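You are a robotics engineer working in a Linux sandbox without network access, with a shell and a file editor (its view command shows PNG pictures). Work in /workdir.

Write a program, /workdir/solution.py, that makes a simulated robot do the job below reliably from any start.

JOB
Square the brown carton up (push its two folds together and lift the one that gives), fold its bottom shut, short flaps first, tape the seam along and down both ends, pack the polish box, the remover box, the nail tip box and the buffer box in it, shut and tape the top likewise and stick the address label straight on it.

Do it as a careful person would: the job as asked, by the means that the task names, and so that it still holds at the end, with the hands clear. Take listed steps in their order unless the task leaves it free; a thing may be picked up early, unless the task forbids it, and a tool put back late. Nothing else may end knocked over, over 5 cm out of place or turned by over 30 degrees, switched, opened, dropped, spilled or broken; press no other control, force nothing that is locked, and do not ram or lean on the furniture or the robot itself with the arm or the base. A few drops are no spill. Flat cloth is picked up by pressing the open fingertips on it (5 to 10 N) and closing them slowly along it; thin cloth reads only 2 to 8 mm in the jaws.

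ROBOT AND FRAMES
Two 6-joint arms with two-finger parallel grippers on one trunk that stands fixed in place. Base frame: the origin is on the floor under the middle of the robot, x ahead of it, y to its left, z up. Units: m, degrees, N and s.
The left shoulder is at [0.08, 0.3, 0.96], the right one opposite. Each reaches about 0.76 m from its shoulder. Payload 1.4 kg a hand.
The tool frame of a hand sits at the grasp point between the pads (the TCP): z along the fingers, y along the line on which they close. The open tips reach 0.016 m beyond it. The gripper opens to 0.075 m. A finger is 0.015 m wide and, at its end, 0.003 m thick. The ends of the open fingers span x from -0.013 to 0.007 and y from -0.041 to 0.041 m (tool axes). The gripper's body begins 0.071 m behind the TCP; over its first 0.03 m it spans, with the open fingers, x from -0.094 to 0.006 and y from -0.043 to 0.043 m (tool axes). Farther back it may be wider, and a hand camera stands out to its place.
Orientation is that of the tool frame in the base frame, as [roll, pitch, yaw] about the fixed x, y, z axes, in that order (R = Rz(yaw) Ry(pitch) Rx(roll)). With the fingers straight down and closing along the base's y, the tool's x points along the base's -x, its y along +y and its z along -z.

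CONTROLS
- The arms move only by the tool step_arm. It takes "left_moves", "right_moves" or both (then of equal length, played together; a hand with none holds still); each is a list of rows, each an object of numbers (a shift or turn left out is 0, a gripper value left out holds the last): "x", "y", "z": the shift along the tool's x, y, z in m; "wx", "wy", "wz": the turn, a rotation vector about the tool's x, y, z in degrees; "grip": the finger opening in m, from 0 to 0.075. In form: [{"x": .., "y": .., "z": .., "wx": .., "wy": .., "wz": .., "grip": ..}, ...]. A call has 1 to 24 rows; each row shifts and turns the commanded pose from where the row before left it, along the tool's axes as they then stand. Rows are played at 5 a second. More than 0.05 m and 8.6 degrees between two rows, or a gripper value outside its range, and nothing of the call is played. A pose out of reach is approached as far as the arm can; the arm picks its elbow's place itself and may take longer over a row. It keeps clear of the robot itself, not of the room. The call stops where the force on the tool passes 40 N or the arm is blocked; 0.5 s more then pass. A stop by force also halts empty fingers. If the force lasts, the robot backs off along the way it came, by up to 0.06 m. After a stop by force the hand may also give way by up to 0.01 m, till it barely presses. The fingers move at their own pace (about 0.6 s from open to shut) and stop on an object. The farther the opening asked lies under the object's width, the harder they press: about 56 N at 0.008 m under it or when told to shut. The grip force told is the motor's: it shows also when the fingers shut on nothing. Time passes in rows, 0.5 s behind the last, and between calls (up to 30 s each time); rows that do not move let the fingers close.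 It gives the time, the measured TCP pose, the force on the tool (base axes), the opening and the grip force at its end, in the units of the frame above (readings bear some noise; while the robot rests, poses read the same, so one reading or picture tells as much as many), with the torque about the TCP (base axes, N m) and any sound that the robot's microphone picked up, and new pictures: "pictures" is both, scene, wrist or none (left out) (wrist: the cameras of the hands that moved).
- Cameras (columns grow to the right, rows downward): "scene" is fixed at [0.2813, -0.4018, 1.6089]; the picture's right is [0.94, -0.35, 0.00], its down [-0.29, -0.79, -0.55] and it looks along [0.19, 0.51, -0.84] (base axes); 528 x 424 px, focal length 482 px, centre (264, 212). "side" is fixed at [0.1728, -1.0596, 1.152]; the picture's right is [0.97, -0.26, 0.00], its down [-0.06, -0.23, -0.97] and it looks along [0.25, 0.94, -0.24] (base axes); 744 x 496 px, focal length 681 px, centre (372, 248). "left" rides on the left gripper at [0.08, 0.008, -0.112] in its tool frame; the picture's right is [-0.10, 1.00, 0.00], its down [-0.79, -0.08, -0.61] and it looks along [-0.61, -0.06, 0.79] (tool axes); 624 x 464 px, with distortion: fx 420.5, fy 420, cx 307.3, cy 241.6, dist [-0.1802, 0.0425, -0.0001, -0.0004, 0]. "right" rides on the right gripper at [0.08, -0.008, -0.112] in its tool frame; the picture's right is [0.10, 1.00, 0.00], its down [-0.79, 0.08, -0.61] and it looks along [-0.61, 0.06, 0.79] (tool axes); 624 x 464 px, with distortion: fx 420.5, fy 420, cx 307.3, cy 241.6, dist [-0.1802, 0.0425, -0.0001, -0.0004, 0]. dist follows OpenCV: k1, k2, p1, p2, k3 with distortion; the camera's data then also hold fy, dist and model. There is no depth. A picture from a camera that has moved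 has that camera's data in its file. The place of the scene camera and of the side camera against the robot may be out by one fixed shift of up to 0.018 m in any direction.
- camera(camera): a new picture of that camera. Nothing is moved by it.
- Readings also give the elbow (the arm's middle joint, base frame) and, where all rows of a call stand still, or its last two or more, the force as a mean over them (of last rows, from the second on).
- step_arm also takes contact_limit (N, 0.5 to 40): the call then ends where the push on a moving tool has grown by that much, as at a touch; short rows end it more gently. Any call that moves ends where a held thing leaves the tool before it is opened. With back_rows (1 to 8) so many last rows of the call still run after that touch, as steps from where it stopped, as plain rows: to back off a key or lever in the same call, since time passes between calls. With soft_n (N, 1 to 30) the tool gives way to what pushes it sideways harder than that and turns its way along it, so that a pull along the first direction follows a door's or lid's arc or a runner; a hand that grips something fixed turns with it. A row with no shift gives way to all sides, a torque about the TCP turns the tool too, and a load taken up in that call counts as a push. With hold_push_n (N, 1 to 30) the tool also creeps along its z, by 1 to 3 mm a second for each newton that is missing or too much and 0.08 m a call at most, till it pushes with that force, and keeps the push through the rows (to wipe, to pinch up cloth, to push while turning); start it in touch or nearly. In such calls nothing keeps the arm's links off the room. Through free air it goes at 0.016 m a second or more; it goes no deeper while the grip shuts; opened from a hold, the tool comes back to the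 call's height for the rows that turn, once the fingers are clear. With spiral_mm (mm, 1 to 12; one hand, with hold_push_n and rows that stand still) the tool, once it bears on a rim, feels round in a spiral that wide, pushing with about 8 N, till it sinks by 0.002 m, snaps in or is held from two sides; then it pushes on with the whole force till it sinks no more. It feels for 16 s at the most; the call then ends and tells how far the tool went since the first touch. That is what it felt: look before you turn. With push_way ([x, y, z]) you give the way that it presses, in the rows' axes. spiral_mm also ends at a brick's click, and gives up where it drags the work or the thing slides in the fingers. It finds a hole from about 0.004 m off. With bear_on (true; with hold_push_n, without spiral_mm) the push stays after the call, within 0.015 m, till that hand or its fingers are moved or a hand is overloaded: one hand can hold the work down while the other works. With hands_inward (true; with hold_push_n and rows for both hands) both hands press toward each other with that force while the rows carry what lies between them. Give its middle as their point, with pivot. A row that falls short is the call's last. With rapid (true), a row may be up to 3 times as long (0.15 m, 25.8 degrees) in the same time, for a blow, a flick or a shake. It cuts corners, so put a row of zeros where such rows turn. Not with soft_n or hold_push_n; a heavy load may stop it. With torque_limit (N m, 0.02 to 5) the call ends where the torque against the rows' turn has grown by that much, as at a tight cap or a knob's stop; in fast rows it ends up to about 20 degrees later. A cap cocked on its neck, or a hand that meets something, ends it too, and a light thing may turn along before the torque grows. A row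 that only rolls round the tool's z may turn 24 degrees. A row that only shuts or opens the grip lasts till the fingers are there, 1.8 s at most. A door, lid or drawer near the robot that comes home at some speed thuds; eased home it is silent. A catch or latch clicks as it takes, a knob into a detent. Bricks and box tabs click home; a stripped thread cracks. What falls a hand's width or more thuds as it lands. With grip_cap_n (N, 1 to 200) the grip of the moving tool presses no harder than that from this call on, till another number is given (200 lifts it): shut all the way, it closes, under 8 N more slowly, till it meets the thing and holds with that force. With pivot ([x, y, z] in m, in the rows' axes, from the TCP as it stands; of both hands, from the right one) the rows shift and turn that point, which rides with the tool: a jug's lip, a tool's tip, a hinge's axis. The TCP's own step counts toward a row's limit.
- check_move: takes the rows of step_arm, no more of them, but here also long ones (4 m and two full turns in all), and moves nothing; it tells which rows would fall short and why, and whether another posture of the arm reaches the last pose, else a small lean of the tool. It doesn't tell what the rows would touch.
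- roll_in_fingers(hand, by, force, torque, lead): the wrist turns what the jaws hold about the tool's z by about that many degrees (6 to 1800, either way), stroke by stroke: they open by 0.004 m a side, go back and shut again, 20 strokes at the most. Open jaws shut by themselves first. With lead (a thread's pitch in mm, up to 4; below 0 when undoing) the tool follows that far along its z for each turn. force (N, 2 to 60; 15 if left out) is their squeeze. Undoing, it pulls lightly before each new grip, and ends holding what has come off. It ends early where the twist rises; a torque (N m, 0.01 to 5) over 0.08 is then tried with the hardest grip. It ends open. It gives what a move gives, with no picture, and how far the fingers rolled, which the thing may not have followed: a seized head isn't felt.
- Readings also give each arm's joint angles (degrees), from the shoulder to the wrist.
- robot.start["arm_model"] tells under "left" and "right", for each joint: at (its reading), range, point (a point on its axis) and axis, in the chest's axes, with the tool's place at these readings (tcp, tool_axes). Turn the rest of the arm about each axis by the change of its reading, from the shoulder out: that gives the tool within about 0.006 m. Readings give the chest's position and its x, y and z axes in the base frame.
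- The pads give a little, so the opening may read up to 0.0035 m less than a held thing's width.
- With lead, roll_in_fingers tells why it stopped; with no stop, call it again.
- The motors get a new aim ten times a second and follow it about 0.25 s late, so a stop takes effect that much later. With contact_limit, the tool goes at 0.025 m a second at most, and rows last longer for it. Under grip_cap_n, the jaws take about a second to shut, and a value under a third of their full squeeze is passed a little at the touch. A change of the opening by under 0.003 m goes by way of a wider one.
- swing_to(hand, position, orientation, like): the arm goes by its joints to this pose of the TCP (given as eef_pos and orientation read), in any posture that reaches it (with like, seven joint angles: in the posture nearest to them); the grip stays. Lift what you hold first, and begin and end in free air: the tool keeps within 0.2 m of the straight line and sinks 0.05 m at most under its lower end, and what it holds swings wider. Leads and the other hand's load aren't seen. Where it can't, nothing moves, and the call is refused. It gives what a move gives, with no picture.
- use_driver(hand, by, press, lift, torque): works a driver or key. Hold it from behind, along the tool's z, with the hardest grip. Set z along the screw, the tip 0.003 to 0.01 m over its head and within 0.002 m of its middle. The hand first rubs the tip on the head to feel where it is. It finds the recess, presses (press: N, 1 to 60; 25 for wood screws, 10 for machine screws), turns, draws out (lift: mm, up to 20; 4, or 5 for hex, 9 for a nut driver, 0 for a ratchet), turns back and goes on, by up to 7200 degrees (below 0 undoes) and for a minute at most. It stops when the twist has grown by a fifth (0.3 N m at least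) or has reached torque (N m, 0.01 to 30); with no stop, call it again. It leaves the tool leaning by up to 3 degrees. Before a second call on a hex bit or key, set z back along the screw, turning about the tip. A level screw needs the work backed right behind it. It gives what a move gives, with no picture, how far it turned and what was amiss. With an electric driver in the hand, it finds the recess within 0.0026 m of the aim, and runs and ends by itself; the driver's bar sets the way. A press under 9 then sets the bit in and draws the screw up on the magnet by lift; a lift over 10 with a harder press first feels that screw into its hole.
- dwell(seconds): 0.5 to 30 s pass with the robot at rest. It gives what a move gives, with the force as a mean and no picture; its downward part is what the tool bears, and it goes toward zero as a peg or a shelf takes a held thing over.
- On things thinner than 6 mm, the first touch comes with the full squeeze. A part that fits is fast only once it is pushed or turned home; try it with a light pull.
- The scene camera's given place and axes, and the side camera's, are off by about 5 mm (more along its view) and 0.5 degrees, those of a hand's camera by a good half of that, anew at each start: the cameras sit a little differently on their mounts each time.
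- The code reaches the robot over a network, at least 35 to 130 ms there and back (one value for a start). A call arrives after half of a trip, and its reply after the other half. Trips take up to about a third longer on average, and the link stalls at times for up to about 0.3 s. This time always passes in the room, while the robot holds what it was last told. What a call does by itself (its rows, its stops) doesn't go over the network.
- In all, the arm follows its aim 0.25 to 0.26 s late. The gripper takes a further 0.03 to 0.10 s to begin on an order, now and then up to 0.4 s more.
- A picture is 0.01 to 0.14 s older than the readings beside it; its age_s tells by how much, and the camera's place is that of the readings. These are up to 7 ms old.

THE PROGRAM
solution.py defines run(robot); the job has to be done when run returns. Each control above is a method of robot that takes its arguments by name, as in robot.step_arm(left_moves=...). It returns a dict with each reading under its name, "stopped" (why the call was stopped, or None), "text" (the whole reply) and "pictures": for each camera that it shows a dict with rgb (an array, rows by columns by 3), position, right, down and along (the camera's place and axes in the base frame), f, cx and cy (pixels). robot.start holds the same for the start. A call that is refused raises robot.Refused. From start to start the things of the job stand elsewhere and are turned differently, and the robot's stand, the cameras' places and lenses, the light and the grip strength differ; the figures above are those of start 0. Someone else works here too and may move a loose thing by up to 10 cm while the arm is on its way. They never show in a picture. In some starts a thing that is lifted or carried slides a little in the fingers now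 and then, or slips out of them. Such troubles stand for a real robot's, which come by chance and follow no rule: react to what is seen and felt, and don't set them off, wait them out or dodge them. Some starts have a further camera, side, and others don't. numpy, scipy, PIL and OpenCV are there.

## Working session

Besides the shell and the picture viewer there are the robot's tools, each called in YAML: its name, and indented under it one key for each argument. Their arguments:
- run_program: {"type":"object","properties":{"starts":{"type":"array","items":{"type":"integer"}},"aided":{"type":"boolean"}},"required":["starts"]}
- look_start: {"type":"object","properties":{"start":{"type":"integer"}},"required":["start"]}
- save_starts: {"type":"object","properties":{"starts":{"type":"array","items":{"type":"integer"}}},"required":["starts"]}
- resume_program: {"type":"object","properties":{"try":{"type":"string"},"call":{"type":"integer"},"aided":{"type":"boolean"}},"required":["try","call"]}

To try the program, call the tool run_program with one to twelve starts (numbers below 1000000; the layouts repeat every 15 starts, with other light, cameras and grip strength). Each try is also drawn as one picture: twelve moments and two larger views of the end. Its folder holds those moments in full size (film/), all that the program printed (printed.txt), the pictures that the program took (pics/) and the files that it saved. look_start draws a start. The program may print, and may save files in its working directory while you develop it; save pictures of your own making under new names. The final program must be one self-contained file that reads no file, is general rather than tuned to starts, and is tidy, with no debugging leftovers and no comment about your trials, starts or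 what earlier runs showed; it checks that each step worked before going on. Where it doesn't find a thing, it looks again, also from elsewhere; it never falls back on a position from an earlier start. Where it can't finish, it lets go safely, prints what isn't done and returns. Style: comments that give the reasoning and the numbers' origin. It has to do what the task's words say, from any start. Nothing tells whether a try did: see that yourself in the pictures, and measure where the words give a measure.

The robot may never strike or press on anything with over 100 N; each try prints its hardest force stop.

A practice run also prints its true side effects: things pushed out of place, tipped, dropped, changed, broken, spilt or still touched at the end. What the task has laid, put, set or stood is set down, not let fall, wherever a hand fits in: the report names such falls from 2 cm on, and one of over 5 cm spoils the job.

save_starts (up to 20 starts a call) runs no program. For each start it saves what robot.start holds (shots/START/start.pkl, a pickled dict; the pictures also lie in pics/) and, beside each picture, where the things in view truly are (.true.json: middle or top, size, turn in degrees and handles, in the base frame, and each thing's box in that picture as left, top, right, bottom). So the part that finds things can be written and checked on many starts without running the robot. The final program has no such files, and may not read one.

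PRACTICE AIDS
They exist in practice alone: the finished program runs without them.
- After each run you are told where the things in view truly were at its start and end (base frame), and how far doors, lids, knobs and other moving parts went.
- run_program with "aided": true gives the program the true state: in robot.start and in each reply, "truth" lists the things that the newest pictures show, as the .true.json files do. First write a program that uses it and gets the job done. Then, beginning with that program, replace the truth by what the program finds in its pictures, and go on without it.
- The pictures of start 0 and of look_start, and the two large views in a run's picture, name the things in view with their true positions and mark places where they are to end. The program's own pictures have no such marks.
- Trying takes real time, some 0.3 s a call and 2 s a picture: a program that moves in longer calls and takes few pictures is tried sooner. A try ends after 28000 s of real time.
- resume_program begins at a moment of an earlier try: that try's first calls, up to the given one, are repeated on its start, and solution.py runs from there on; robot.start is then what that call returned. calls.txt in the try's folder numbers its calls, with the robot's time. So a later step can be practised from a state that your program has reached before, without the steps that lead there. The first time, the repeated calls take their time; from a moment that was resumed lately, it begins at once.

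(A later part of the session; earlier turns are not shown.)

```bash
cd /workdir && cat src/g_tape.py; cat src/z_run.py
```

```text
    # ----- taping

    def close_in(self, name, plan, find, grip):
        """Travel to the stance that plan() gives first, until the thing is seen from there where expected."""
        for _ in range(5):
            stance, *chosen = plan()
            self.travel(stance, grip)
            before = self.places[name]
            find(before[:3, 3], 0.16, self.eyes.views(*stance))
            if distance(before, self.places[name]) < 0.015:
                return chosen
        raise Trouble(f"the {name} does not keep still")

    def plan_swing(self, gun, hold):
        """The right hand's way as it lifts the handle round the nose, and turns itself, till it has that hold."""
        blocks, last = self.blocks("gun", "gun board"), HANG - atan(hold[2, 2], hold[0, 2])

        def swinging(tilt, dip):
            T = gun @ pose(NOSE + turn(Y, tilt) @ (hold[:3, 3] - NOSE), hand_axes(0, dip))
            return {"right": pushing("right", T, GUN_WEIGHT * (0.3 + 0.25 * cos(tilt)) * UP)}

        def way(first, count=4):
            return [swinging(*both) for both in np.linspace((0, first), (HANG, last), count)]

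        return way(*search(lambda dip: self.strain(way(dip), blocks, Blocks(self.carton.parts()), 0.03), (65, 45, 95)), 16)

    def take_gun(self):
        """The gun lies on its side and the wrist can't turn it upright: it has to swivel between the fingers.

        So the handle is lifted round the nose in a light grip, while the hand comes level.
        """
        arms, hold, force = self.arms, gun_hold(-HANG), 7.0

        def plan():
            return {"right": shifted(self.plan_swing(self.places["gun"], hold)[0]["right"], (-0.03, 0, 0.09))},

        def handle(x):
            return [apply(arms.at("right") @ inv(shifted(gun_hold(x[0]), (x[1], 0, x[2]))), HANDLE)]

        for _ in range(6):
            last = self.places["gun"]
            self.close_in("gun", plan, self.find_gun, {"right": 0.07})
            if "gun's place" not in self.places or distance(last, self.places["gun"]) > 0.02:
                self.places["gun's place"] = self.places["gun"]  # it goes back to where it was put, by whomever
            way = self.plan_swing(self.places["gun"], hold)
            arms.move({"right": shifted(way[0]["right"], 0.05 * UP)}, {"right": shifted(way[0]["right"], -0.002 * UP)}, rest=1)
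            arms.shut("right", force=force)
            del self.things["gun"]
            self.check_gun()
            arms.move(*way, speed=0.07, rest=3)
            arms.shut("right")
            self.check_gun()
            fit = Fit(self.eyes.views("right"), "red", handle, (-HANG, 0, 0), (15, 0.006, 0.004))
            if fit.match > 0.5 and fit.values[0] < 14 - HANG:
                self.bear_gun(hold)
                return arms.move({"right": shifted(arms.at("right"), 0.04 * UP)})
            self.let_gun_down(way)
            force = max(0.75 * force, 3)
        raise Trouble("the gun does not swivel between the fingers")

    def let_gun_down(self, way):
        """Let the handle down along the way by which it was lifted."""
        self.arms.shut("right", force=13)
        self.arms.move(*way[::-1], {"right": shifted(way[0]["right"], -0.005 * UP)}, speed=0.07, rest=2)
        self.arms.shut("right")
        self.seek_gun()

    def check_gun(self):
        if not self.has_gun():
            raise Trouble("the gun is not between the fingers")

    def has_gun(self):
        return 0.015 < self.arms.opening("right") < 0.028  # its handle is 0.022 thick

    def seek_gun(self):
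        """Take the empty hand up from wherever the gun was let go, and see where that lies."""
        arms = self.arms
        arms.load.pop("right", None)
        arms.move({"right": arms.at("right")}, grip={"right": 0.05}, rest=3)
        arms.move({"right": shifted(arms.at("right"), (-0.03, 0, 0.09))}, speed=0.1, rest=2, grip={"right": 0.07})
        self.find_gun(arms.at("right")[:3, 3], 0.35, self.eyes.views("right"))

    def bear_gun(self, hold):
        self.hold = hold
        self.arms.load["right"] = apply(inv(hold), GUN_POINTS), GUN_WEIGHT, apply(inv(hold), GUN_MIDDLE)

    def put_gun_back(self):
        """Stand it on its nose where it lay and let the handle down; if it then lies amiss, set it right."""
        arms, home = self.arms, self.places["gun's place"]
        if "right" in arms.load:
            load = arms.load.pop("right")
            way = self.plan_swing(home, self.hold)
            arms.load["right"] = load
            self.travel({"right": shifted(way[-1]["right"], 0.04 * UP)})
            self.check_gun()
            arms.move({"right": shifted(way[-1]["right"], -0.005 * UP)}, speed=0.04, rest=2)
            del arms.load["right"]
            arms.move(way[-1], rest=1)
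            self.let_gun_down(way)
        for _ in range(2):
            off = inv(home @ pose(GUN_MIDDLE)) @ self.places["gun"] @ pose(GUN_MIDDLE)
            if distance(off, pose()) < 0.03 and abs(yaw_of(off)) < 15:
                return
            start, goal = (self.plan_swing(gun, gun_hold(-HANG))[0]["right"] for gun in (self.places["gun"], home))
            self.travel({"right": shifted(start, 0.06 * UP)}, {"right": 0.07})
            arms.move({"right": shifted(start, -0.002 * UP)}, rest=1)
            arms.shut("right")
            self.check_gun()
            arms.move(*[{"right": shifted(T, lift * UP)} for T, lift in ((start, 0.02), (goal, 0.02), (goal, -0.005))], rest=2)
            self.seek_gun()

    def despite_slips(self, step, *arguments):
        """Do a step with the gun, and do it anew whenever the gun gets out of the fingers."""
        for _ in range(4):
            try:
                return step(*arguments)
            except Trouble:
                if self.has_gun() or "gun's place" not in self.places:
                    raise
            self.seek_gun()
        raise Trouble("the gun does not stay between the fingers")

    def rolling(self, *where, **how):
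        return rolling(self.carton, self.hold, *where, **how)

    def steadying(self, x, y, heading, dip, force=0.0, off=0.0):
        """The left hand's shut fingers on top of the carton."""
        T = self.carton.rim @ tip_pose((x, y, CARD + off), hand_axes(heading, dip), APEX)
        return {"left": pushing("left", T, -force * UP, APEX)}

    def plan_tilts(self):
        """The gun's tilt at both ends of each stretch of tape."""
        blocks, carton = self.blocks(), Blocks(self.carton.parts())

        def tilt_at(along, wish):
            return min(np.linspace(*wish[1:], 9), key=lambda tilt: ((tilt - wish[0]) / 60) ** 2
                       + self.strain([self.rolling(along, tilt, off=off) for off in (0, 0.02)], blocks, carton))

        return np.array([[tilt_at(*end) for end in zip(*stretch)] for stretch in zip(STRETCHES, TILTS)])

    def measure_hold(self, tilt=45):
        """Show the roller to the left camera, which looks along the seam, to see how the gun lies in the fingers."""
        for cameras in (("left", *self.eyes.fixed), ("left",)):
            self.travel(self.rolling(-0.07, tilt, off=0.012 + 0.01 * len(cameras)))
            self.check_gun()
            hand, hold = self.arms.at("right"), self.hold

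            def held(x):
                """The hand sags under the gun, which has also swivelled by an unknown angle."""
                return shifted(hold, x[0] * vec(cos(tilt), -sin(tilt), 0)) @ pose(axes=turn(Y, x[1]))

            views = self.eyes.views(*cameras)
            for view in views:
                view.hide(self.carton.parts(), 0.004)
            fit = Fit(views, "tape", lambda x: [apply(hand @ inv(held(x)), part) for part in (ROLL, LEAD)], (0, 0), (0.004, 6))
            if fit.match > 0.3:
                self.bear_gun(held(fit.values))

    def roll(self, stretch, tilts, attempt):
        """Roll along a stretch until the tape is heard to come off; each further pass lies a little elsewhere."""
        arms, (start, end), before = self.arms, STRETCHES[stretch], self.arms.rips
        force, wanted = (8, 2) if abs(start) < END else (5.5, 1)  # it sticks from about 4 N
        farther = math.copysign(0.006 * attempt, end - start)

        def at(share, force=0.0, off=0.0, trim=(0.0, 0.0)):
            return self.rolling(start + share * (end - start), np.interp(share, (0, 1), tilts), force, off, *trim)

        def roller(T):
            return apply(inv(self.carton.rim) @ T @ inv(self.hold), ROLLER)

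        ahead = (roller(at(1)["right"]) - roller(at(0)["right"])) / (end - start)
        for aside in (0, 0.008, -0.008, 0.017, -0.017):
            aim = trim = vec(aside, farther)
            shares = np.linspace(0, 1, round(abs(end - start) / 0.02) + 1)
            for share, push, off in [(0, 0, 0.012), (0, force / 2, 0)] + [(share, force + attempt, 0) for share in shares]:
                arms.move(at(share, push, off, trim), speed=0.04, rest=1)
                error = roller(at(share, 0, off, aim)["right"]) - roller(arms.at("right"))
                SPY.gun(self, at(share, 0, off, aim))  # DEV
                self.check_gun()
                if arms.lapsed:  # the hand has sagged since
                    continue
                if np.linalg.norm(error) > 0.028:  # it slipped over an edge
                    break
                trim = aim + np.clip(trim - aim + 0.6 * vec(error[0], error @ ahead), -0.012, 0.012)
            arms.move(at(share, off=0.004, trim=trim), at(share, off=0.015), rest=1)
            if arms.rips - before >= wanted - attempt:
                return
        if stretch == 2:
            raise Trouble("no tape comes onto the seam")

    def bare_stretches(self):
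        """The stretches that are seen to lack tape somewhere. Tape is richer in colour than card, or it shines."""
        yaw = yaw_of(self.carton.spot)
        views = self.look_at(self.carton.rim[:3, 3], {hand: yaw - 75 * s for hand, s in SIDE.items()}, away=0.38)
        self.see_carton(views)
        carton, bare = self.carton, set()
        for view, s, stretches in zip(views, SIDE.values(), ((1, 0), (2, 3))):
            self.fit_carton([view], shift=0.004)  # takes up this view's own error
            for along in (*np.linspace(0, END - 0.007, 16), *(END + np.linspace(0.013, 0.037, 5))):
                y, z = s * min(along, END), CARD - max(0.0, along - END)
                points = apply(self.carton.rim, [[(x, y, z) for x in np.linspace(*band, 16)]
                                                 for band in ((-0.016, 0.016), (-0.06, -0.036), (0.036, 0.06))])
                if view.sample(view.clear, points).min() > 0.9:
                    rich, bright = (np.median(view.sample(image, points), axis=1) for image in (view.saturation, view.value))
                    contrast = abs(rich[0] - rich[1:].mean()) + max(0.0, bright[0] / bright[1:].max() - 1)
                    if contrast < (0.15 if along < END else 0.08):
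                        log("   bare %.3f %s %s" % (s * along, rich, bright))  # DEV
                        bare.add(stretches[int(along > END)])
            self.carton = carton
        return bare

    def plan_steadying(self, at_seam, at_wall):
        """How the left hand can bear on the carton beside the tape, and on it, with the gun in these stances."""
        return self.choose(lambda *how: [self.steadying(x, *how) | gun for x, guns in ((OFF_TAPE, at_seam), (ON_TAPE, at_wall))
                                         for gun in guns], (0.025, 0.0, 0.06), (-20, -60, 10), (25, 12, 45))

    def steady(self, x, how):
        self.arms.move(self.steadying(x, *how, off=0.012), self.steadying(x, *how), self.steadying(x, *how, 17), rest=1)

    def lay_tape(self, bare, attempt):
        """Two strips that overlap in the middle: the first has to hold the flaps before the left hand can leave them."""
        arms = self.arms
        views = self.look_at(self.carton.frame[:3, 3], {"right": yaw_of(self.carton.spot) + 75}, away=0.38)
        self.fit_carton(views + self.eyes.views("scene"), shift=0.015)
        self.take_gun()
        self.measure_hold()
        tilts = self.plan_tilts()

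        def over(*ends, off=0.022):
            return [self.rolling(STRETCHES[stretch][end], tilts[stretch, end], off=off) for stretch, end in ends]

        if 2 in bare:
            self.roll(2, tilts[2], attempt)
        if 3 in bare:
            arms.move(*over((2, 1), (3, 1)))
            self.roll(3, tilts[3], attempt)
        arms.move(*over((2, 1), off=0.03))
        if not bare & {0, 1}:
            return
        how = self.plan_steadying(over((1, 0), (1, 1), off=0.0), over((0, 0), (0, 1), off=0.0))
        arms.move({"left": shifted(arms.at("left"), 0.03 * UP)})
        self.travel(self.steadying(OFF_TAPE, *how, off=0.025), {"left": 0.0})
        self.fit_carton(self.eyes.views("left", "scene"), shift=0.006)
        self.steady(OFF_TAPE, how)
        arms.move(*over((1, 0)), speed=0.1)
        if 1 in bare:
            self.roll(1, tilts[1], attempt)
        if 0 in bare:  # only friction holds the carton against this push, so the hand bears down in line with it
            arms.move(*over((1, 1), (0, 1)), self.steadying(OFF_TAPE, *how), self.steadying(OFF_TAPE, *how, off=0.012))
            self.steady(ON_TAPE, how)
            self.roll(0, tilts[0], attempt)
            arms.move(self.steadying(ON_TAPE, *how), *[self.steadying(x, *how, off=0.012) for x in (ON_TAPE, OFF_TAPE)])
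        arms.move(*over((1, 1), (1, 0)), *over((2, 1), off=0.04), speed=0.1)

    def tape_seam(self):
        arms, bare, rips = self.arms, set(range(len(STRETCHES))), self.arms.rips
        for attempt in range(5):
            if attempt:  # from high up, as untaped flaps spring back
                self.travel(self.steadying(0, 0.055, -90, 45, off=0.06), {"left": 0.052})
                self.steady(0, (0.055, -90, 45))
            try:
                self.despite_slips(self.lay_tape, bare, min(attempt, 2) * (arms.rips > rips))
                arms.move({"left": arms.at("left")}, {"left": shifted(arms.at("left"), 0.03 * UP)})
            except Trouble:
                self.back_off()
            self.despite_slips(self.put_gun_back)
            if arms.rips > rips:
                bare = self.bare_stretches()
            if not bare:
                return
        raise Trouble("the tape has gaps")

    # ----- ending

    def clear_hands(self):
        """Put down whatever is still held, and take both hands away from the work."""
        if "gun's place" in self.places and "gun" not in self.things:
            self.despite_slips(self.put_gun_back)
        self.lower_loads()
        self.park(*SIDE)

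    def lower_loads(self):
        """Set a held box or label down where it was taken from."""
        for hand in list(self.arms.load):
            T = self.taken_from[hand]
            self.travel({hand: shifted(T, 0.05 * UP)})
            self.arms.move({hand: T}, rest=2)
            del self.arms.load[hand]
            self.arms.move(grip={hand: min(self.arms.opening(hand) + 0.015, 0.075)}, rest=3)
            self.arms.move({hand: T @ pose(-0.05 * UP)})


def run(robot):
    job = Job(robot)
    steps = [("find the things", job.survey),
             ("square the carton up", job.square_up),
             ("turn it bottom up", job.stand_bottom_up),
             ("fold the bottom shut", job.shut_flaps),
             ("tape the bottom", job.tape_seam),
             ("turn it upright", job.stand_upright),
             ("pack the four boxes", job.pack),
             ("fold the top shut", job.shut_flaps),
             ("tape the top", job.tape_seam),
             ("stick the label on", job.stick_label)]
    try:
        try:
            while steps:
                steps[0][1]()
                del steps[0]
        except (Trouble, robot.Refused) as trouble:
            print(f"Stopped, as {trouble}. Not done: {', '.join(what for what, _ in steps)}.")
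            job.back_off()
        job.clear_hands()
    except (Trouble, robot.Refused) as trouble:
        print(f"The hands could not be cleared, as {trouble}.")
```

```bash
cd /workdir && cat dev/hook.py; cat dev/lg.sh; cat dev/f.sh; cat dev/tri.sh
```

```text
# ======================= development harness =======================
import pickle, base64, sys, time, traceback, zlib
np.set_printoptions(precision=3, suppress=True, linewidth=200)
LOG = open("log.txt", "w")
def log(*a): print(*a, file=LOG); LOG.flush()
def where():
    f = sys._getframe(1); out = []
    while f:
        if isinstance(f.f_locals.get("self"), Bench) and f.f_code.co_name[0] != "<" and not f.f_code.co_name.startswith("_"): out.append("%s:%d" % (f.f_code.co_name, f.f_lineno))
        f = f.f_back
    return "<".join(out[:2])
class Spy:
    def __init__(s, robot):
        s.robot, s.start, s.Refused, s.n, s.truth, s.t = robot, robot.start, robot.Refused, 0, {}, 0
        s.note(robot.start)
    def note(s, r):
        s.t = r.get("time", s.t)
        for t in r.get("truth") or []: s.truth[t["name"]] = dict(t, n=s.n)
    def carton(s):
        model = {"left wall": (0, .107, 0), "right wall": (0, -.107, 0), "back wall": (0, 0, .077), "": (0, 0, -.077)}
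        piv = {"%s %s flap" % (a, e): (k * x, y, z) for e, k in (("top", 1), ("bottom", -1)) for a, x, y, z in (("left", .0445, .107, 0), ("right", .0445, -.107, 0), ("front", .048, 0, -.077), ("back", .048, 0, .077))}
        A, B, txt = [], [], []
        fresh = {n[13:]: t for n, t in s.truth.items() if n.startswith("brown carton") and t["n"] >= s.moved}
        w = [t["now"] if "back" not in n else 180 - t["now"] for n, t in fresh.items() if n.endswith("wall")]
        if w: s.w = w[0]
        for n, t in sorted(fresh.items(), key=lambda kv: kv[0].split()[::-1]):
            if n in model: A.append(model[n]); B.append(t["centre"])
            if n in piv: A.append(piv[n]); B.append(t["pivot"]); txt.append("%s%s%.0f" % (n[0], n.split()[1][0].upper(), t["now"]))
        if len(A) < 3: return None, " ".join(txt)
        A, B = np.array(A), np.array(B); A = np.column_stack([A[:, 0], A[:, 1] - A[:, 2] * cos(s.w) * .974, A[:, 2] * sin(s.w)])
        import warnings; warnings.simplefilter("ignore")
        R = Rotation.align_vectors(B - B.mean(0), A - A.mean(0))[0].as_matrix(); K = pose(B.mean(0) - R @ A.mean(0), R)
        return K, "C%s y%.0f p%.0f r%.0f w%.0f %s" % (K[:3, 3], atan(-K[0, 1], K[1, 1]), atan(-K[2, 0], K[2, 2]), math.degrees(math.asin(K[2, 1])), s.w, " ".join(txt))
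    moved, w = 0, 2
    def gun(s, job, stance):
        rim = job.carton.rim; G = job.arms.at("right") @ inv(job.hold); want = apply(inv(rim) @ stance["right"] @ inv(job.hold), ROLLER); g = s.truth["red tape gun"]
        h = vec(*g["handles"][0])
        a, b, K = apply(inv(G), h), apply(inv(G), g["centre"]) - (.094, .017, 0), s.carton()[0]
        log("   roller off", np.int32(1000 * (apply(inv(rim) @ G, ROLLER) - want)), "true", None if K is None else np.int32(1000 * (apply(inv(rim) @ G, ROLLER + a + 2.5 * (b - a) * (0, 1, 1)) - want - apply(inv(job.carton.frame), K[:3, 3]))), "" if g["n"] == s.n else "stale")
    def step_arm(s, **k):
        r = s.robot.step_arm(**k); s.n += 1; s.moved = s.n; s.note(r); a = s.job.arms; a.reply = r; txt = ""
        for h in SIDE:
            if h + "_moves" in k: txt += " %s%s e%s F%s w%.0f" % (h[0].upper(), a.tip(h, pose()), np.int32(np.round((a.read(h) - a.aim[h])[:3, 3] * 1000)), np.int32(np.round(r[h + "_ft_force"])), r[h + "_gripper_width"] * 1000)
        g = s.truth.get("red tape gun")
        if re.search("take_gun|put_gun|measure_hold", where()) and g and g["n"] == s.n and .015 < r["right_gripper_width"] < .03:
            T = inv(a.at("right") @ pose(TIP)); h = apply(T, g["handles"][0]); d = unit((apply(T, g["centre"]) - h) * (1, 0, 1))
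            txt += " G(%.0f %.0f %.0f a%.0f)" % (-1000 * h @ d, -1000 * h[1], -1000 * h @ np.cross(d, Y), -atan(d[0], d[2]))
        c = s.carton()[1]; same = c == getattr(s, "last", ""); s.last = c
        log(re.sub(r"\[ +", "[", re.sub(r"\b0\.", ".", re.sub(" +", " ", "#%d t%.0f %s%s %s %s %s" % (s.n, s.t, where(), txt, "" if same else "| " + c, "STOP " + r["stopped"][:90] if r["stopped"] else "", " ".join(l[:130] for l in r["text"].split("\n") if re.search("out of reach|sound|heard|thud|click", l[:60])))))))
        for name, cam in SNAP:
            if name in where() and cam in s.job.eyes.mount: s.camera(camera=cam)
        return r
    def camera(s, **k):
        r = s.robot.camera(**k); s.n += 1; s.note(r); return r
    def __getattr__(s, name):
        def call(**k):
            r = getattr(s.robot, name)(**k); s.n += 1; s.note(r); return r
        return call
_fit, _search, _view = Fit.__init__, search, Eyes.view
def _fit2(self, views, colour, model, guess, spread):
    t0 = time.process_time(); _fit(self, views, colour, model, guess, spread); SPY.fits = SPY.__dict__.get("fits", 0) + 1
    name = {"red": "red tape gun", "white": "address label", **{c: n for n, (c, _) in BOXES.items()}}.get(colour); t = SPY.truth.get(name, {})
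    log("   fit%d %s %s m%.2f %s %.1fs true %s" % (SPY.fits, where(), colour, self.match, " ".join(("%.3f" if abs(sp) < .2 else "%.1f") % v for v, sp in zip(self.values, spread) if sp), time.process_time() - t0,
        SPY.carton()[1] if colour == "card" else (t.get("handles", [t.get("centre")])[0], t.get("yaw"))))
    ims = []
    for v in views:
        im = v.rgb[..., ::-1].copy(); im[v.clear < .5, 0] = 120
        cv2.drawContours(im, cv2.findContours(np.uint8(v.colour(colour)[0] > .5), 1, 1)[0], -1, (0, 255, 0), 1)
        for part in model(self.values): cv2.polylines(im, [cv2.convexHull(np.int32(v.pixels(part) * 16))], True, (0, 0, 255), 1, cv2.LINE_AA, 4)
        ims.append(cv2.resize(im, (im.shape[1] * 424 // im.shape[0], 424), interpolation=cv2.INTER_AREA))
    cv2.imwrite("fit%03d.jpg" % SPY.fits, np.hstack(ims))
    pickle.dump(dict(views=[v.name for v in views], colour=colour, guess=guess, spread=spread, values=self.values), open("fit%03d.pkl" % SPY.fits, "wb"))
def _view2(self, camera):
    v = _view(self, camera); v.name = "view%03d_%s.pkl" % (SPY.n, camera)
    pickle.dump(dict(jpg=cv2.imencode(".png", v.rgb)[1], T=v.T, focal=v.focal, centre=v.centre, clear=np.packbits(v.clear > .5), white=self.white[camera], truth=SPY.truth, K=SPY.carton()[0], at={h: self.arms.at(h) for h in SIDE}), open(v.name, "wb"))
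    return v
def search(cost, *ranges):
    t0 = time.process_time(); p = _search(cost, *ranges); c = cost(*p)
    if c > .3 or "look_at" not in where(): log("   search %s %s cost %.2f%s %.1fs" % (where(), " ".join("%.3g" % v for v in p), c, " !!" * int(c > 1.5), time.process_time() - t0))
    return p
Fit.__init__, Eyes.view = _fit2, _view2
Trouble.__init__ = lambda s, why: log("TROUBLE", where(), why[:100])
def run(robot):
    global SPY
    SPY = Spy(robot)
    if STATE:
        job, SPY.n, SPY.truth, SPY.w = pickle.loads(zlib.decompress(base64.b64decode(STATE))); d = job; job = Job.__new__(Job); job.__dict__.update(d)
        for k, cls in (("arms", Arms), ("eyes", Eyes)): o = cls.__new__(cls); o.__dict__.update(d[k]); o.robot = SPY; setattr(job, k, o)
        fresh = Job(SPY if "pictures" in robot.start and robot.start["pictures"] else SPY)
        for a, b in ((job, fresh), (job.arms, fresh.arms)): a.__dict__ = {**b.__dict__, **a.__dict__}
        SHOULDER.update(d.get('shoulder', {}))
        job.eyes.arms = job.arms; job.carton = Carton(*d["carton"][0], lying=d["carton"][1])
    else: job = Job(SPY)
    SPY.job = job
    try:
        for step in STEPS:
            log("== %s (call %d)" % (step, SPY.n)); exec(step if "(" in step else "job.%s()" % step, globals(), dict(job=job))
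            d = dict(job.__dict__, shoulder=dict(SHOULDER), carton=(job.carton.values, job.carton.lying))
            for k in ("arms", "eyes"): d[k] = {a: b for a, b in d[k].__dict__.items() if a not in ("robot", "arms")}
            d["arms"]["reply"] = {k: v for k, v in job.arms.reply.items() if k not in ("pictures", "truth", "text")}
            open("state_%s.txt" % re.sub(r"\W", "", step), "w").write("%d\n%s" % (SPY.n, base64.b64encode(zlib.compress(pickle.dumps((d, SPY.n, SPY.truth, SPY.w)))).decode()))
    except Exception as e:
        log(traceback.format_exc()[-700:]); print("FAILED", step, repr(e)[:100])
    print(SPY.carton()[1])
#!/bin/bash
# lg.sh RUN_startN [from-regex] [max lines] [width] [lines after first TROUBLE]
f=/workdir/runs/$1/log.txt
awk -v p="${2:-.}" '$0 ~ p {s=1} s' $f | grep -v -e 'sighting' -e '^  File' -e '^    ' -e '^[~^ ]*$' -e 'search.*cost 0\.[0-4]' | awk '!/^#[0-9]* t[0-9]* travel/ || /STOP|reach/' | awk -v k=${5:-3} '/^TROUBLE/ && !t {t=NR} !t || NR<=t+k' | sed -E 's/ [bflr][BT]-?[012]\b//g; s/<[a-z_]+:[0-9]+//; s/ w0\b//g; s/ r-?0\b//; s/ t[0-9]+ / /; s/ e\[(-?[0-3] ?){3}\]//g; s/ F\[(-?[0-3] ?){3}\]//g; s/ [0-9.]+s( true|$)/\1/; s/ bB90 fB90 lB90 rB90/ B90/; s/ bT90 fT90 lT90 rT90/ T90/; s/ +/ /g; s/\b0\././g' | head -${3:-60} | cut -c1-${4:-180}
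sed -E 's/<[a-z_]+:[0-9]+//; s/\| C.*(STOP|heard)/\1/; s/\| C.*//; s/; the commanded.*//; s/ +/ /g; s/ [0-9.]+s( |$)/ /' | cut -c1-${1:-125}
#!/bin/bash
# tri.sh RUN [max lines]: troubles of all starts of a run
for d in /workdir/runs/$1_start*; do echo "--- ${d##*start} $(grep '^==' $d/log.txt | tail -1)"; grep -e TROUBLE -e '!!' -e '   bare' -e thud -e STOP $d/log.txt | grep -v -e 'search plan:' -e 'search steady' -e 'search plan_opening' | sed -E 's/<[a-z_]+:[0-9]+//; s/\| C.*(STOP|heard)/\1/; s/; the commanded.*//; s/stopped in row//; s/ +/ /g' | cut -c1-130 | head -${2:-8}; done
```

```bash
cd /workdir && grep -n "==\|TROUBLE\|bare\|rip" runs/076_start17/log.txt | cut -c1-170 | sed -n '1,200p' | awk '/== job.tape_seam/{f=1} f' | head -90
```

```text
563:== job.tape_seam( ) (call 485)
586:#507 t1117 roll:1820<lay_tape:1877 R[.444 -.176 1.052] e[-1 2 -4] F[0 0 0] w22 | C[.443 -.028 .79 ] y-8 p-90 r0 w89 bB90 bT90 fT90 lT90 rT90 heard: rip
590:#509 t1120 roll:1820<lay_tape:1877 R[.443 -.188 1.048] e[5 10 15] F[2 0 2] w22 heard: rip
592:#510 t1122 roll:1820<lay_tape:1877 R[.442 -.21 1.047] e[3 10 12] F[1 0 2] w22 heard: rip
594:#511 t1123 roll:1820<lay_tape:1877 R[.442 -.231 1.048] e[3 10 11] F[1 1 1] w22 heard: rip
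596:#512 t1125 roll:1820<lay_tape:1877 R[.44 -.253 1.047] e[3 8 8] F[-1 0 1] w22 heard: rip
598:#513 t1126 roll:1820<lay_tape:1877 R[.436 -.273 1.048] e[1 8 7] F[-1 2 0] w22 heard: rip
604:#517 t1134 roll:1820<lay_tape:1880 R[.425 -.325 .963] e[4 -12 -9] F[-1 -6 -3] w22 heard: snap, rip
608:#519 t1137 roll:1820<lay_tape:1880 R[.421 -.323 .988] e[9 -18 -12] F[-1 -5 -6] w22 heard: rip
610:#520 t1139 roll:1820<lay_tape:1880 R[.414 -.307 1.017] e[1 -3 -7] F[0 0 -3] w22 heard: rip
623:#531 t1160 roll:1820<lay_tape:1891 R[.449 -.131 1.082] e[1 2 -3] F[1 0 2] w22 heard: rip
627:#533 t1163 roll:1820<lay_tape:1891 R[.455 -.108 1.081] e[9 8 18] F[-1 -1 4] w22 heard: rip
629:#534 t1165 roll:1820<lay_tape:1891 R[.459 -.087 1.08 ] e[8 9 18] F[-1 -2 3] w22 heard: rip
637:#538 t1170 roll:1820<lay_tape:1891 R[.468 -.008 1.07 ] e[4 16 9] F[-1 3 -2] w22 heard: snap, rip
675:   fit100 fit_carton:938<bare_stretches:1840 card m0.92 0.442 -0.019 -7.7 0.1s true C[ 0.442 -0.027  0.79 ] y-7 p-90 r0 w89 bB90 bT90 fT90 lT90 rT90
676:   bare 0.041 [0.436 0.448 0.43 ] [0.807 0.78  0.83 ]
677:   bare 0.047 [0.431 0.447 0.432] [0.806 0.79  0.825]
678:   bare 0.054 [0.428 0.444 0.436] [0.807 0.798 0.816]
679:   bare 0.061 [0.431 0.442 0.438] [0.801 0.802 0.81 ]
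680:   bare 0.068 [0.435 0.441 0.44 ] [0.798 0.801 0.799]
681:   bare 0.074 [0.437 0.45  0.441] [0.79  0.787 0.791]
682:   bare 0.081 [0.437 0.449 0.438] [0.788 0.779 0.792]
683:   bare 0.088 [0.51  0.448 0.437] [0.804 0.772 0.792]
684:   bare 0.121 [0.736 0.727 0.792] [0.396 0.414 0.342]
685:   bare 0.128 [0.746 0.729 0.804] [0.396 0.419 0.326]
686:   bare 0.134 [0.748 0.729 0.848] [0.393 0.416 0.289]
687:   bare 0.140 [0.752 0.736 0.893] [0.39  0.415 0.255]
688:   bare 0.145 [0.827 0.739 0.912] [0.412 0.413 0.236]
689:   fit101 fit_carton:938<bare_stretches:1840 card m1.00 0.442 -0.024 -7.0 0.1s true C[ 0.442 -0.027  0.79 ] y-7 p-90 r0 w89 bB90 bT90 fT90 lT90 rT90
722:#600 t1290 roll:1820<lay_tape:1891 R[.452 -.123 1.082] e[2 4 -3] F[1 0 -2] w22 heard: rip
726:#602 t1293 roll:1820<lay_tape:1891 R[.457 -.104 1.08 ] e[13 10 23] F[-1 -2 5] w22 heard: rip
736:#607 t1300 roll:1820<lay_tape:1891 R[.463 -. 1.057] e[3 18 2] F[0 3 -4] w22 heard: snap, rip
747:#614 t1318 roll:1820<lay_tape:1895 R[.477 .069 1.051] e[7 43 1] F[1 6 -4] w22 | C[.442 -.027 .79 ] y-7 p-90 r0 w89 bB90 bT90 fT90 rT90 heard: rip
768:   fit112 fit_carton:938<bare_stretches:1840 card m0.92 0.441 -0.020 -7.7 0.1s true C[ 0.442 -0.027  0.79 ] y-7 p-90 r-0 w89 bB90 bT90 fT90 lT90 rT90
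769:   bare 0.041 [0.443 0.451 0.434] [0.747 0.723 0.765]
770:   bare 0.047 [0.434 0.449 0.437] [0.745 0.732 0.759]
771:   bare 0.054 [0.435 0.445 0.438] [0.742 0.736 0.752]
772:   bare 0.061 [0.439 0.447 0.443] [0.739 0.74  0.748]
773:   bare 0.068 [0.44  0.447 0.443] [0.735 0.736 0.742]
774:   bare 0.074 [0.441 0.453 0.446] [0.729 0.726 0.733]
775:   bare 0.081 [0.441 0.455 0.442] [0.729 0.716 0.735]
776:   bare 0.088 [0.497 0.454 0.441] [0.742 0.71  0.735]
777:   fit113 fit_carton:938<bare_stretches:1840 card m1.00 0.442 -0.024 -7.1 0.1s true C[ 0.442 -0.027  0.79 ] y-7 p-90 r-0 w89 bB90 bT90 fT90 lT90 rT90
810:#664 t1415 roll:1820<lay_tape:1891 R[.453 -.117 1.083] e[2 3 -1] F[0 0 0] w22 heard: rip
814:#666 t1418 roll:1820<lay_tape:1891 R[.458 -.098 1.081] e[17 16 30] F[0 -1 6] w22 heard: rip
822:#670 t1424 roll:1820<lay_tape:1891 R[.457 -.01 1.062] e[3 26 12] F[0 5 -4] w22 heard: snap, rip
842:   fit124 fit_carton:938<bare_stretches:1840 card m0.93 0.441 -0.018 -7.3 0.1s true C[ 0.442 -0.027  0.79 ] y-7 p-90 r-0 w89 bB90 bT90 fT90 lT90 rT90
843:   bare 0.041 [0.438 0.455 0.432] [0.728 0.709 0.758]
844:   bare 0.047 [0.433 0.455 0.434] [0.724 0.714 0.753]
845:   bare 0.054 [0.433 0.45  0.436] [0.726 0.722 0.748]
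846:   bare 0.061 [0.436 0.446 0.439] [0.728 0.727 0.74 ]
847:   bare 0.068 [0.442 0.446 0.444] [0.725 0.728 0.724]
848:   bare 0.074 [0.442 0.452 0.446] [0.719 0.718 0.712]
849:   bare 0.081 [0.446 0.45  0.448] [0.715 0.712 0.712]
850:   fit125 fit_carton:938<bare_stretches:1840 card m1.00 0.442 -0.024 -6.8 0.1s true C[ 0.442 -0.027  0.79 ] y-7 p-90 r-0 w89 bB90 bT90 fT90 lT90 rT90
885:#721 t1520 roll:1820<lay_tape:1891 R[.449 -.12 1.082] e[-2 -2 -3] F[-1 0 1] w22 heard: rip
889:#723 t1523 roll:1820<lay_tape:1891 R[.459 -.098 1.079] e[13 7 28] F[0 -2 5] w22 heard: rip
891:#724 t1525 roll:1820<lay_tape:1891 R[.462 -.079 1.08 ] e[14 8 29] F[-1 -2 6] w22 heard: rip
899:#728 t1530 roll:1820<lay_tape:1891 R[.461 .002 1.058] e[2 17 8] F[0 4 -4] w22 heard: snap, rip
919:   fit136 fit_carton:938<bare_stretches:1840 card m0.91 0.441 -0.020 -7.5 0.1s true C[ 0.442 -0.027  0.79 ] y-7 p-90 r0 w89 bB90 bT90 fT90 lT90 rT90
920:   bare 0.061 [0.438 0.445 0.439] [0.761 0.767 0.777]
921:   bare 0.068 [0.435 0.446 0.438] [0.762 0.762 0.774]
922:   bare 0.074 [0.438 0.454 0.44 ] [0.759 0.751 0.766]
923:   bare 0.081 [0.435 0.454 0.439] [0.759 0.743 0.765]
924:   bare 0.088 [0.47  0.453 0.438] [0.768 0.74  0.763]
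925:   fit137 fit_carton:938<bare_stretches:1840 card m1.00 0.442 -0.024 -6.7 0.1s true C[ 0.442 -0.027  0.79 ] y-7 p-90 r0 w89 bB90 bT90 fT90 lT90 rT90
958:#777 t1624 roll:1820<lay_tape:1891 R[.45 -.121 1.082] e[-1 -2 -3] F[0 0 1] w22 heard: rip
962:#779 t1628 roll:1820<lay_tape:1891 R[.458 -.095 1.079] e[13 10 29] F[-1 -2 6] w22 heard: rip
970:#783 t1633 roll:1820<lay_tape:1891 R[.468 -.016 1.075] e[10 17 25] F[1 3 0] w22 heard: snap, rip
992:   fit148 fit_carton:938<bare_stretches:1840 card m0.92 0.440 -0.019 -7.5 0.1s true C[ 0.442 -0.026  0.79 ] y-7 p-90 r0 w89 bB90 bT90 fT90 lT90 rT90
993:   bare 0.061 [0.432 0.441 0.437] [0.806 0.807 0.816]
994:   bare 0.068 [0.435 0.445 0.437] [0.802 0.805 0.811]
995:   bare 0.074 [0.435 0.449 0.438] [0.799 0.789 0.803]
996:   bare 0.081 [0.437 0.448 0.438] [0.797 0.782 0.802]
997:   bare 0.088 [0.486 0.451 0.436] [0.808 0.775 0.8  ]
998:   fit149 fit_carton:938<bare_stretches:1840 card m1.00 0.442 -0.024 -6.8 0.1s true C[ 0.442 -0.026  0.79 ] y-7 p-90 r0 w89 bB90 bT90 fT90 lT90 rT90
999:TROUBLE tape_seam:1915 the tape has gaps
1002:    log("== %s (call %d)" % (step, SPY.n)); exec(step if "(" in step else "job.%s()" % step, globals(), dict(job=job))
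```

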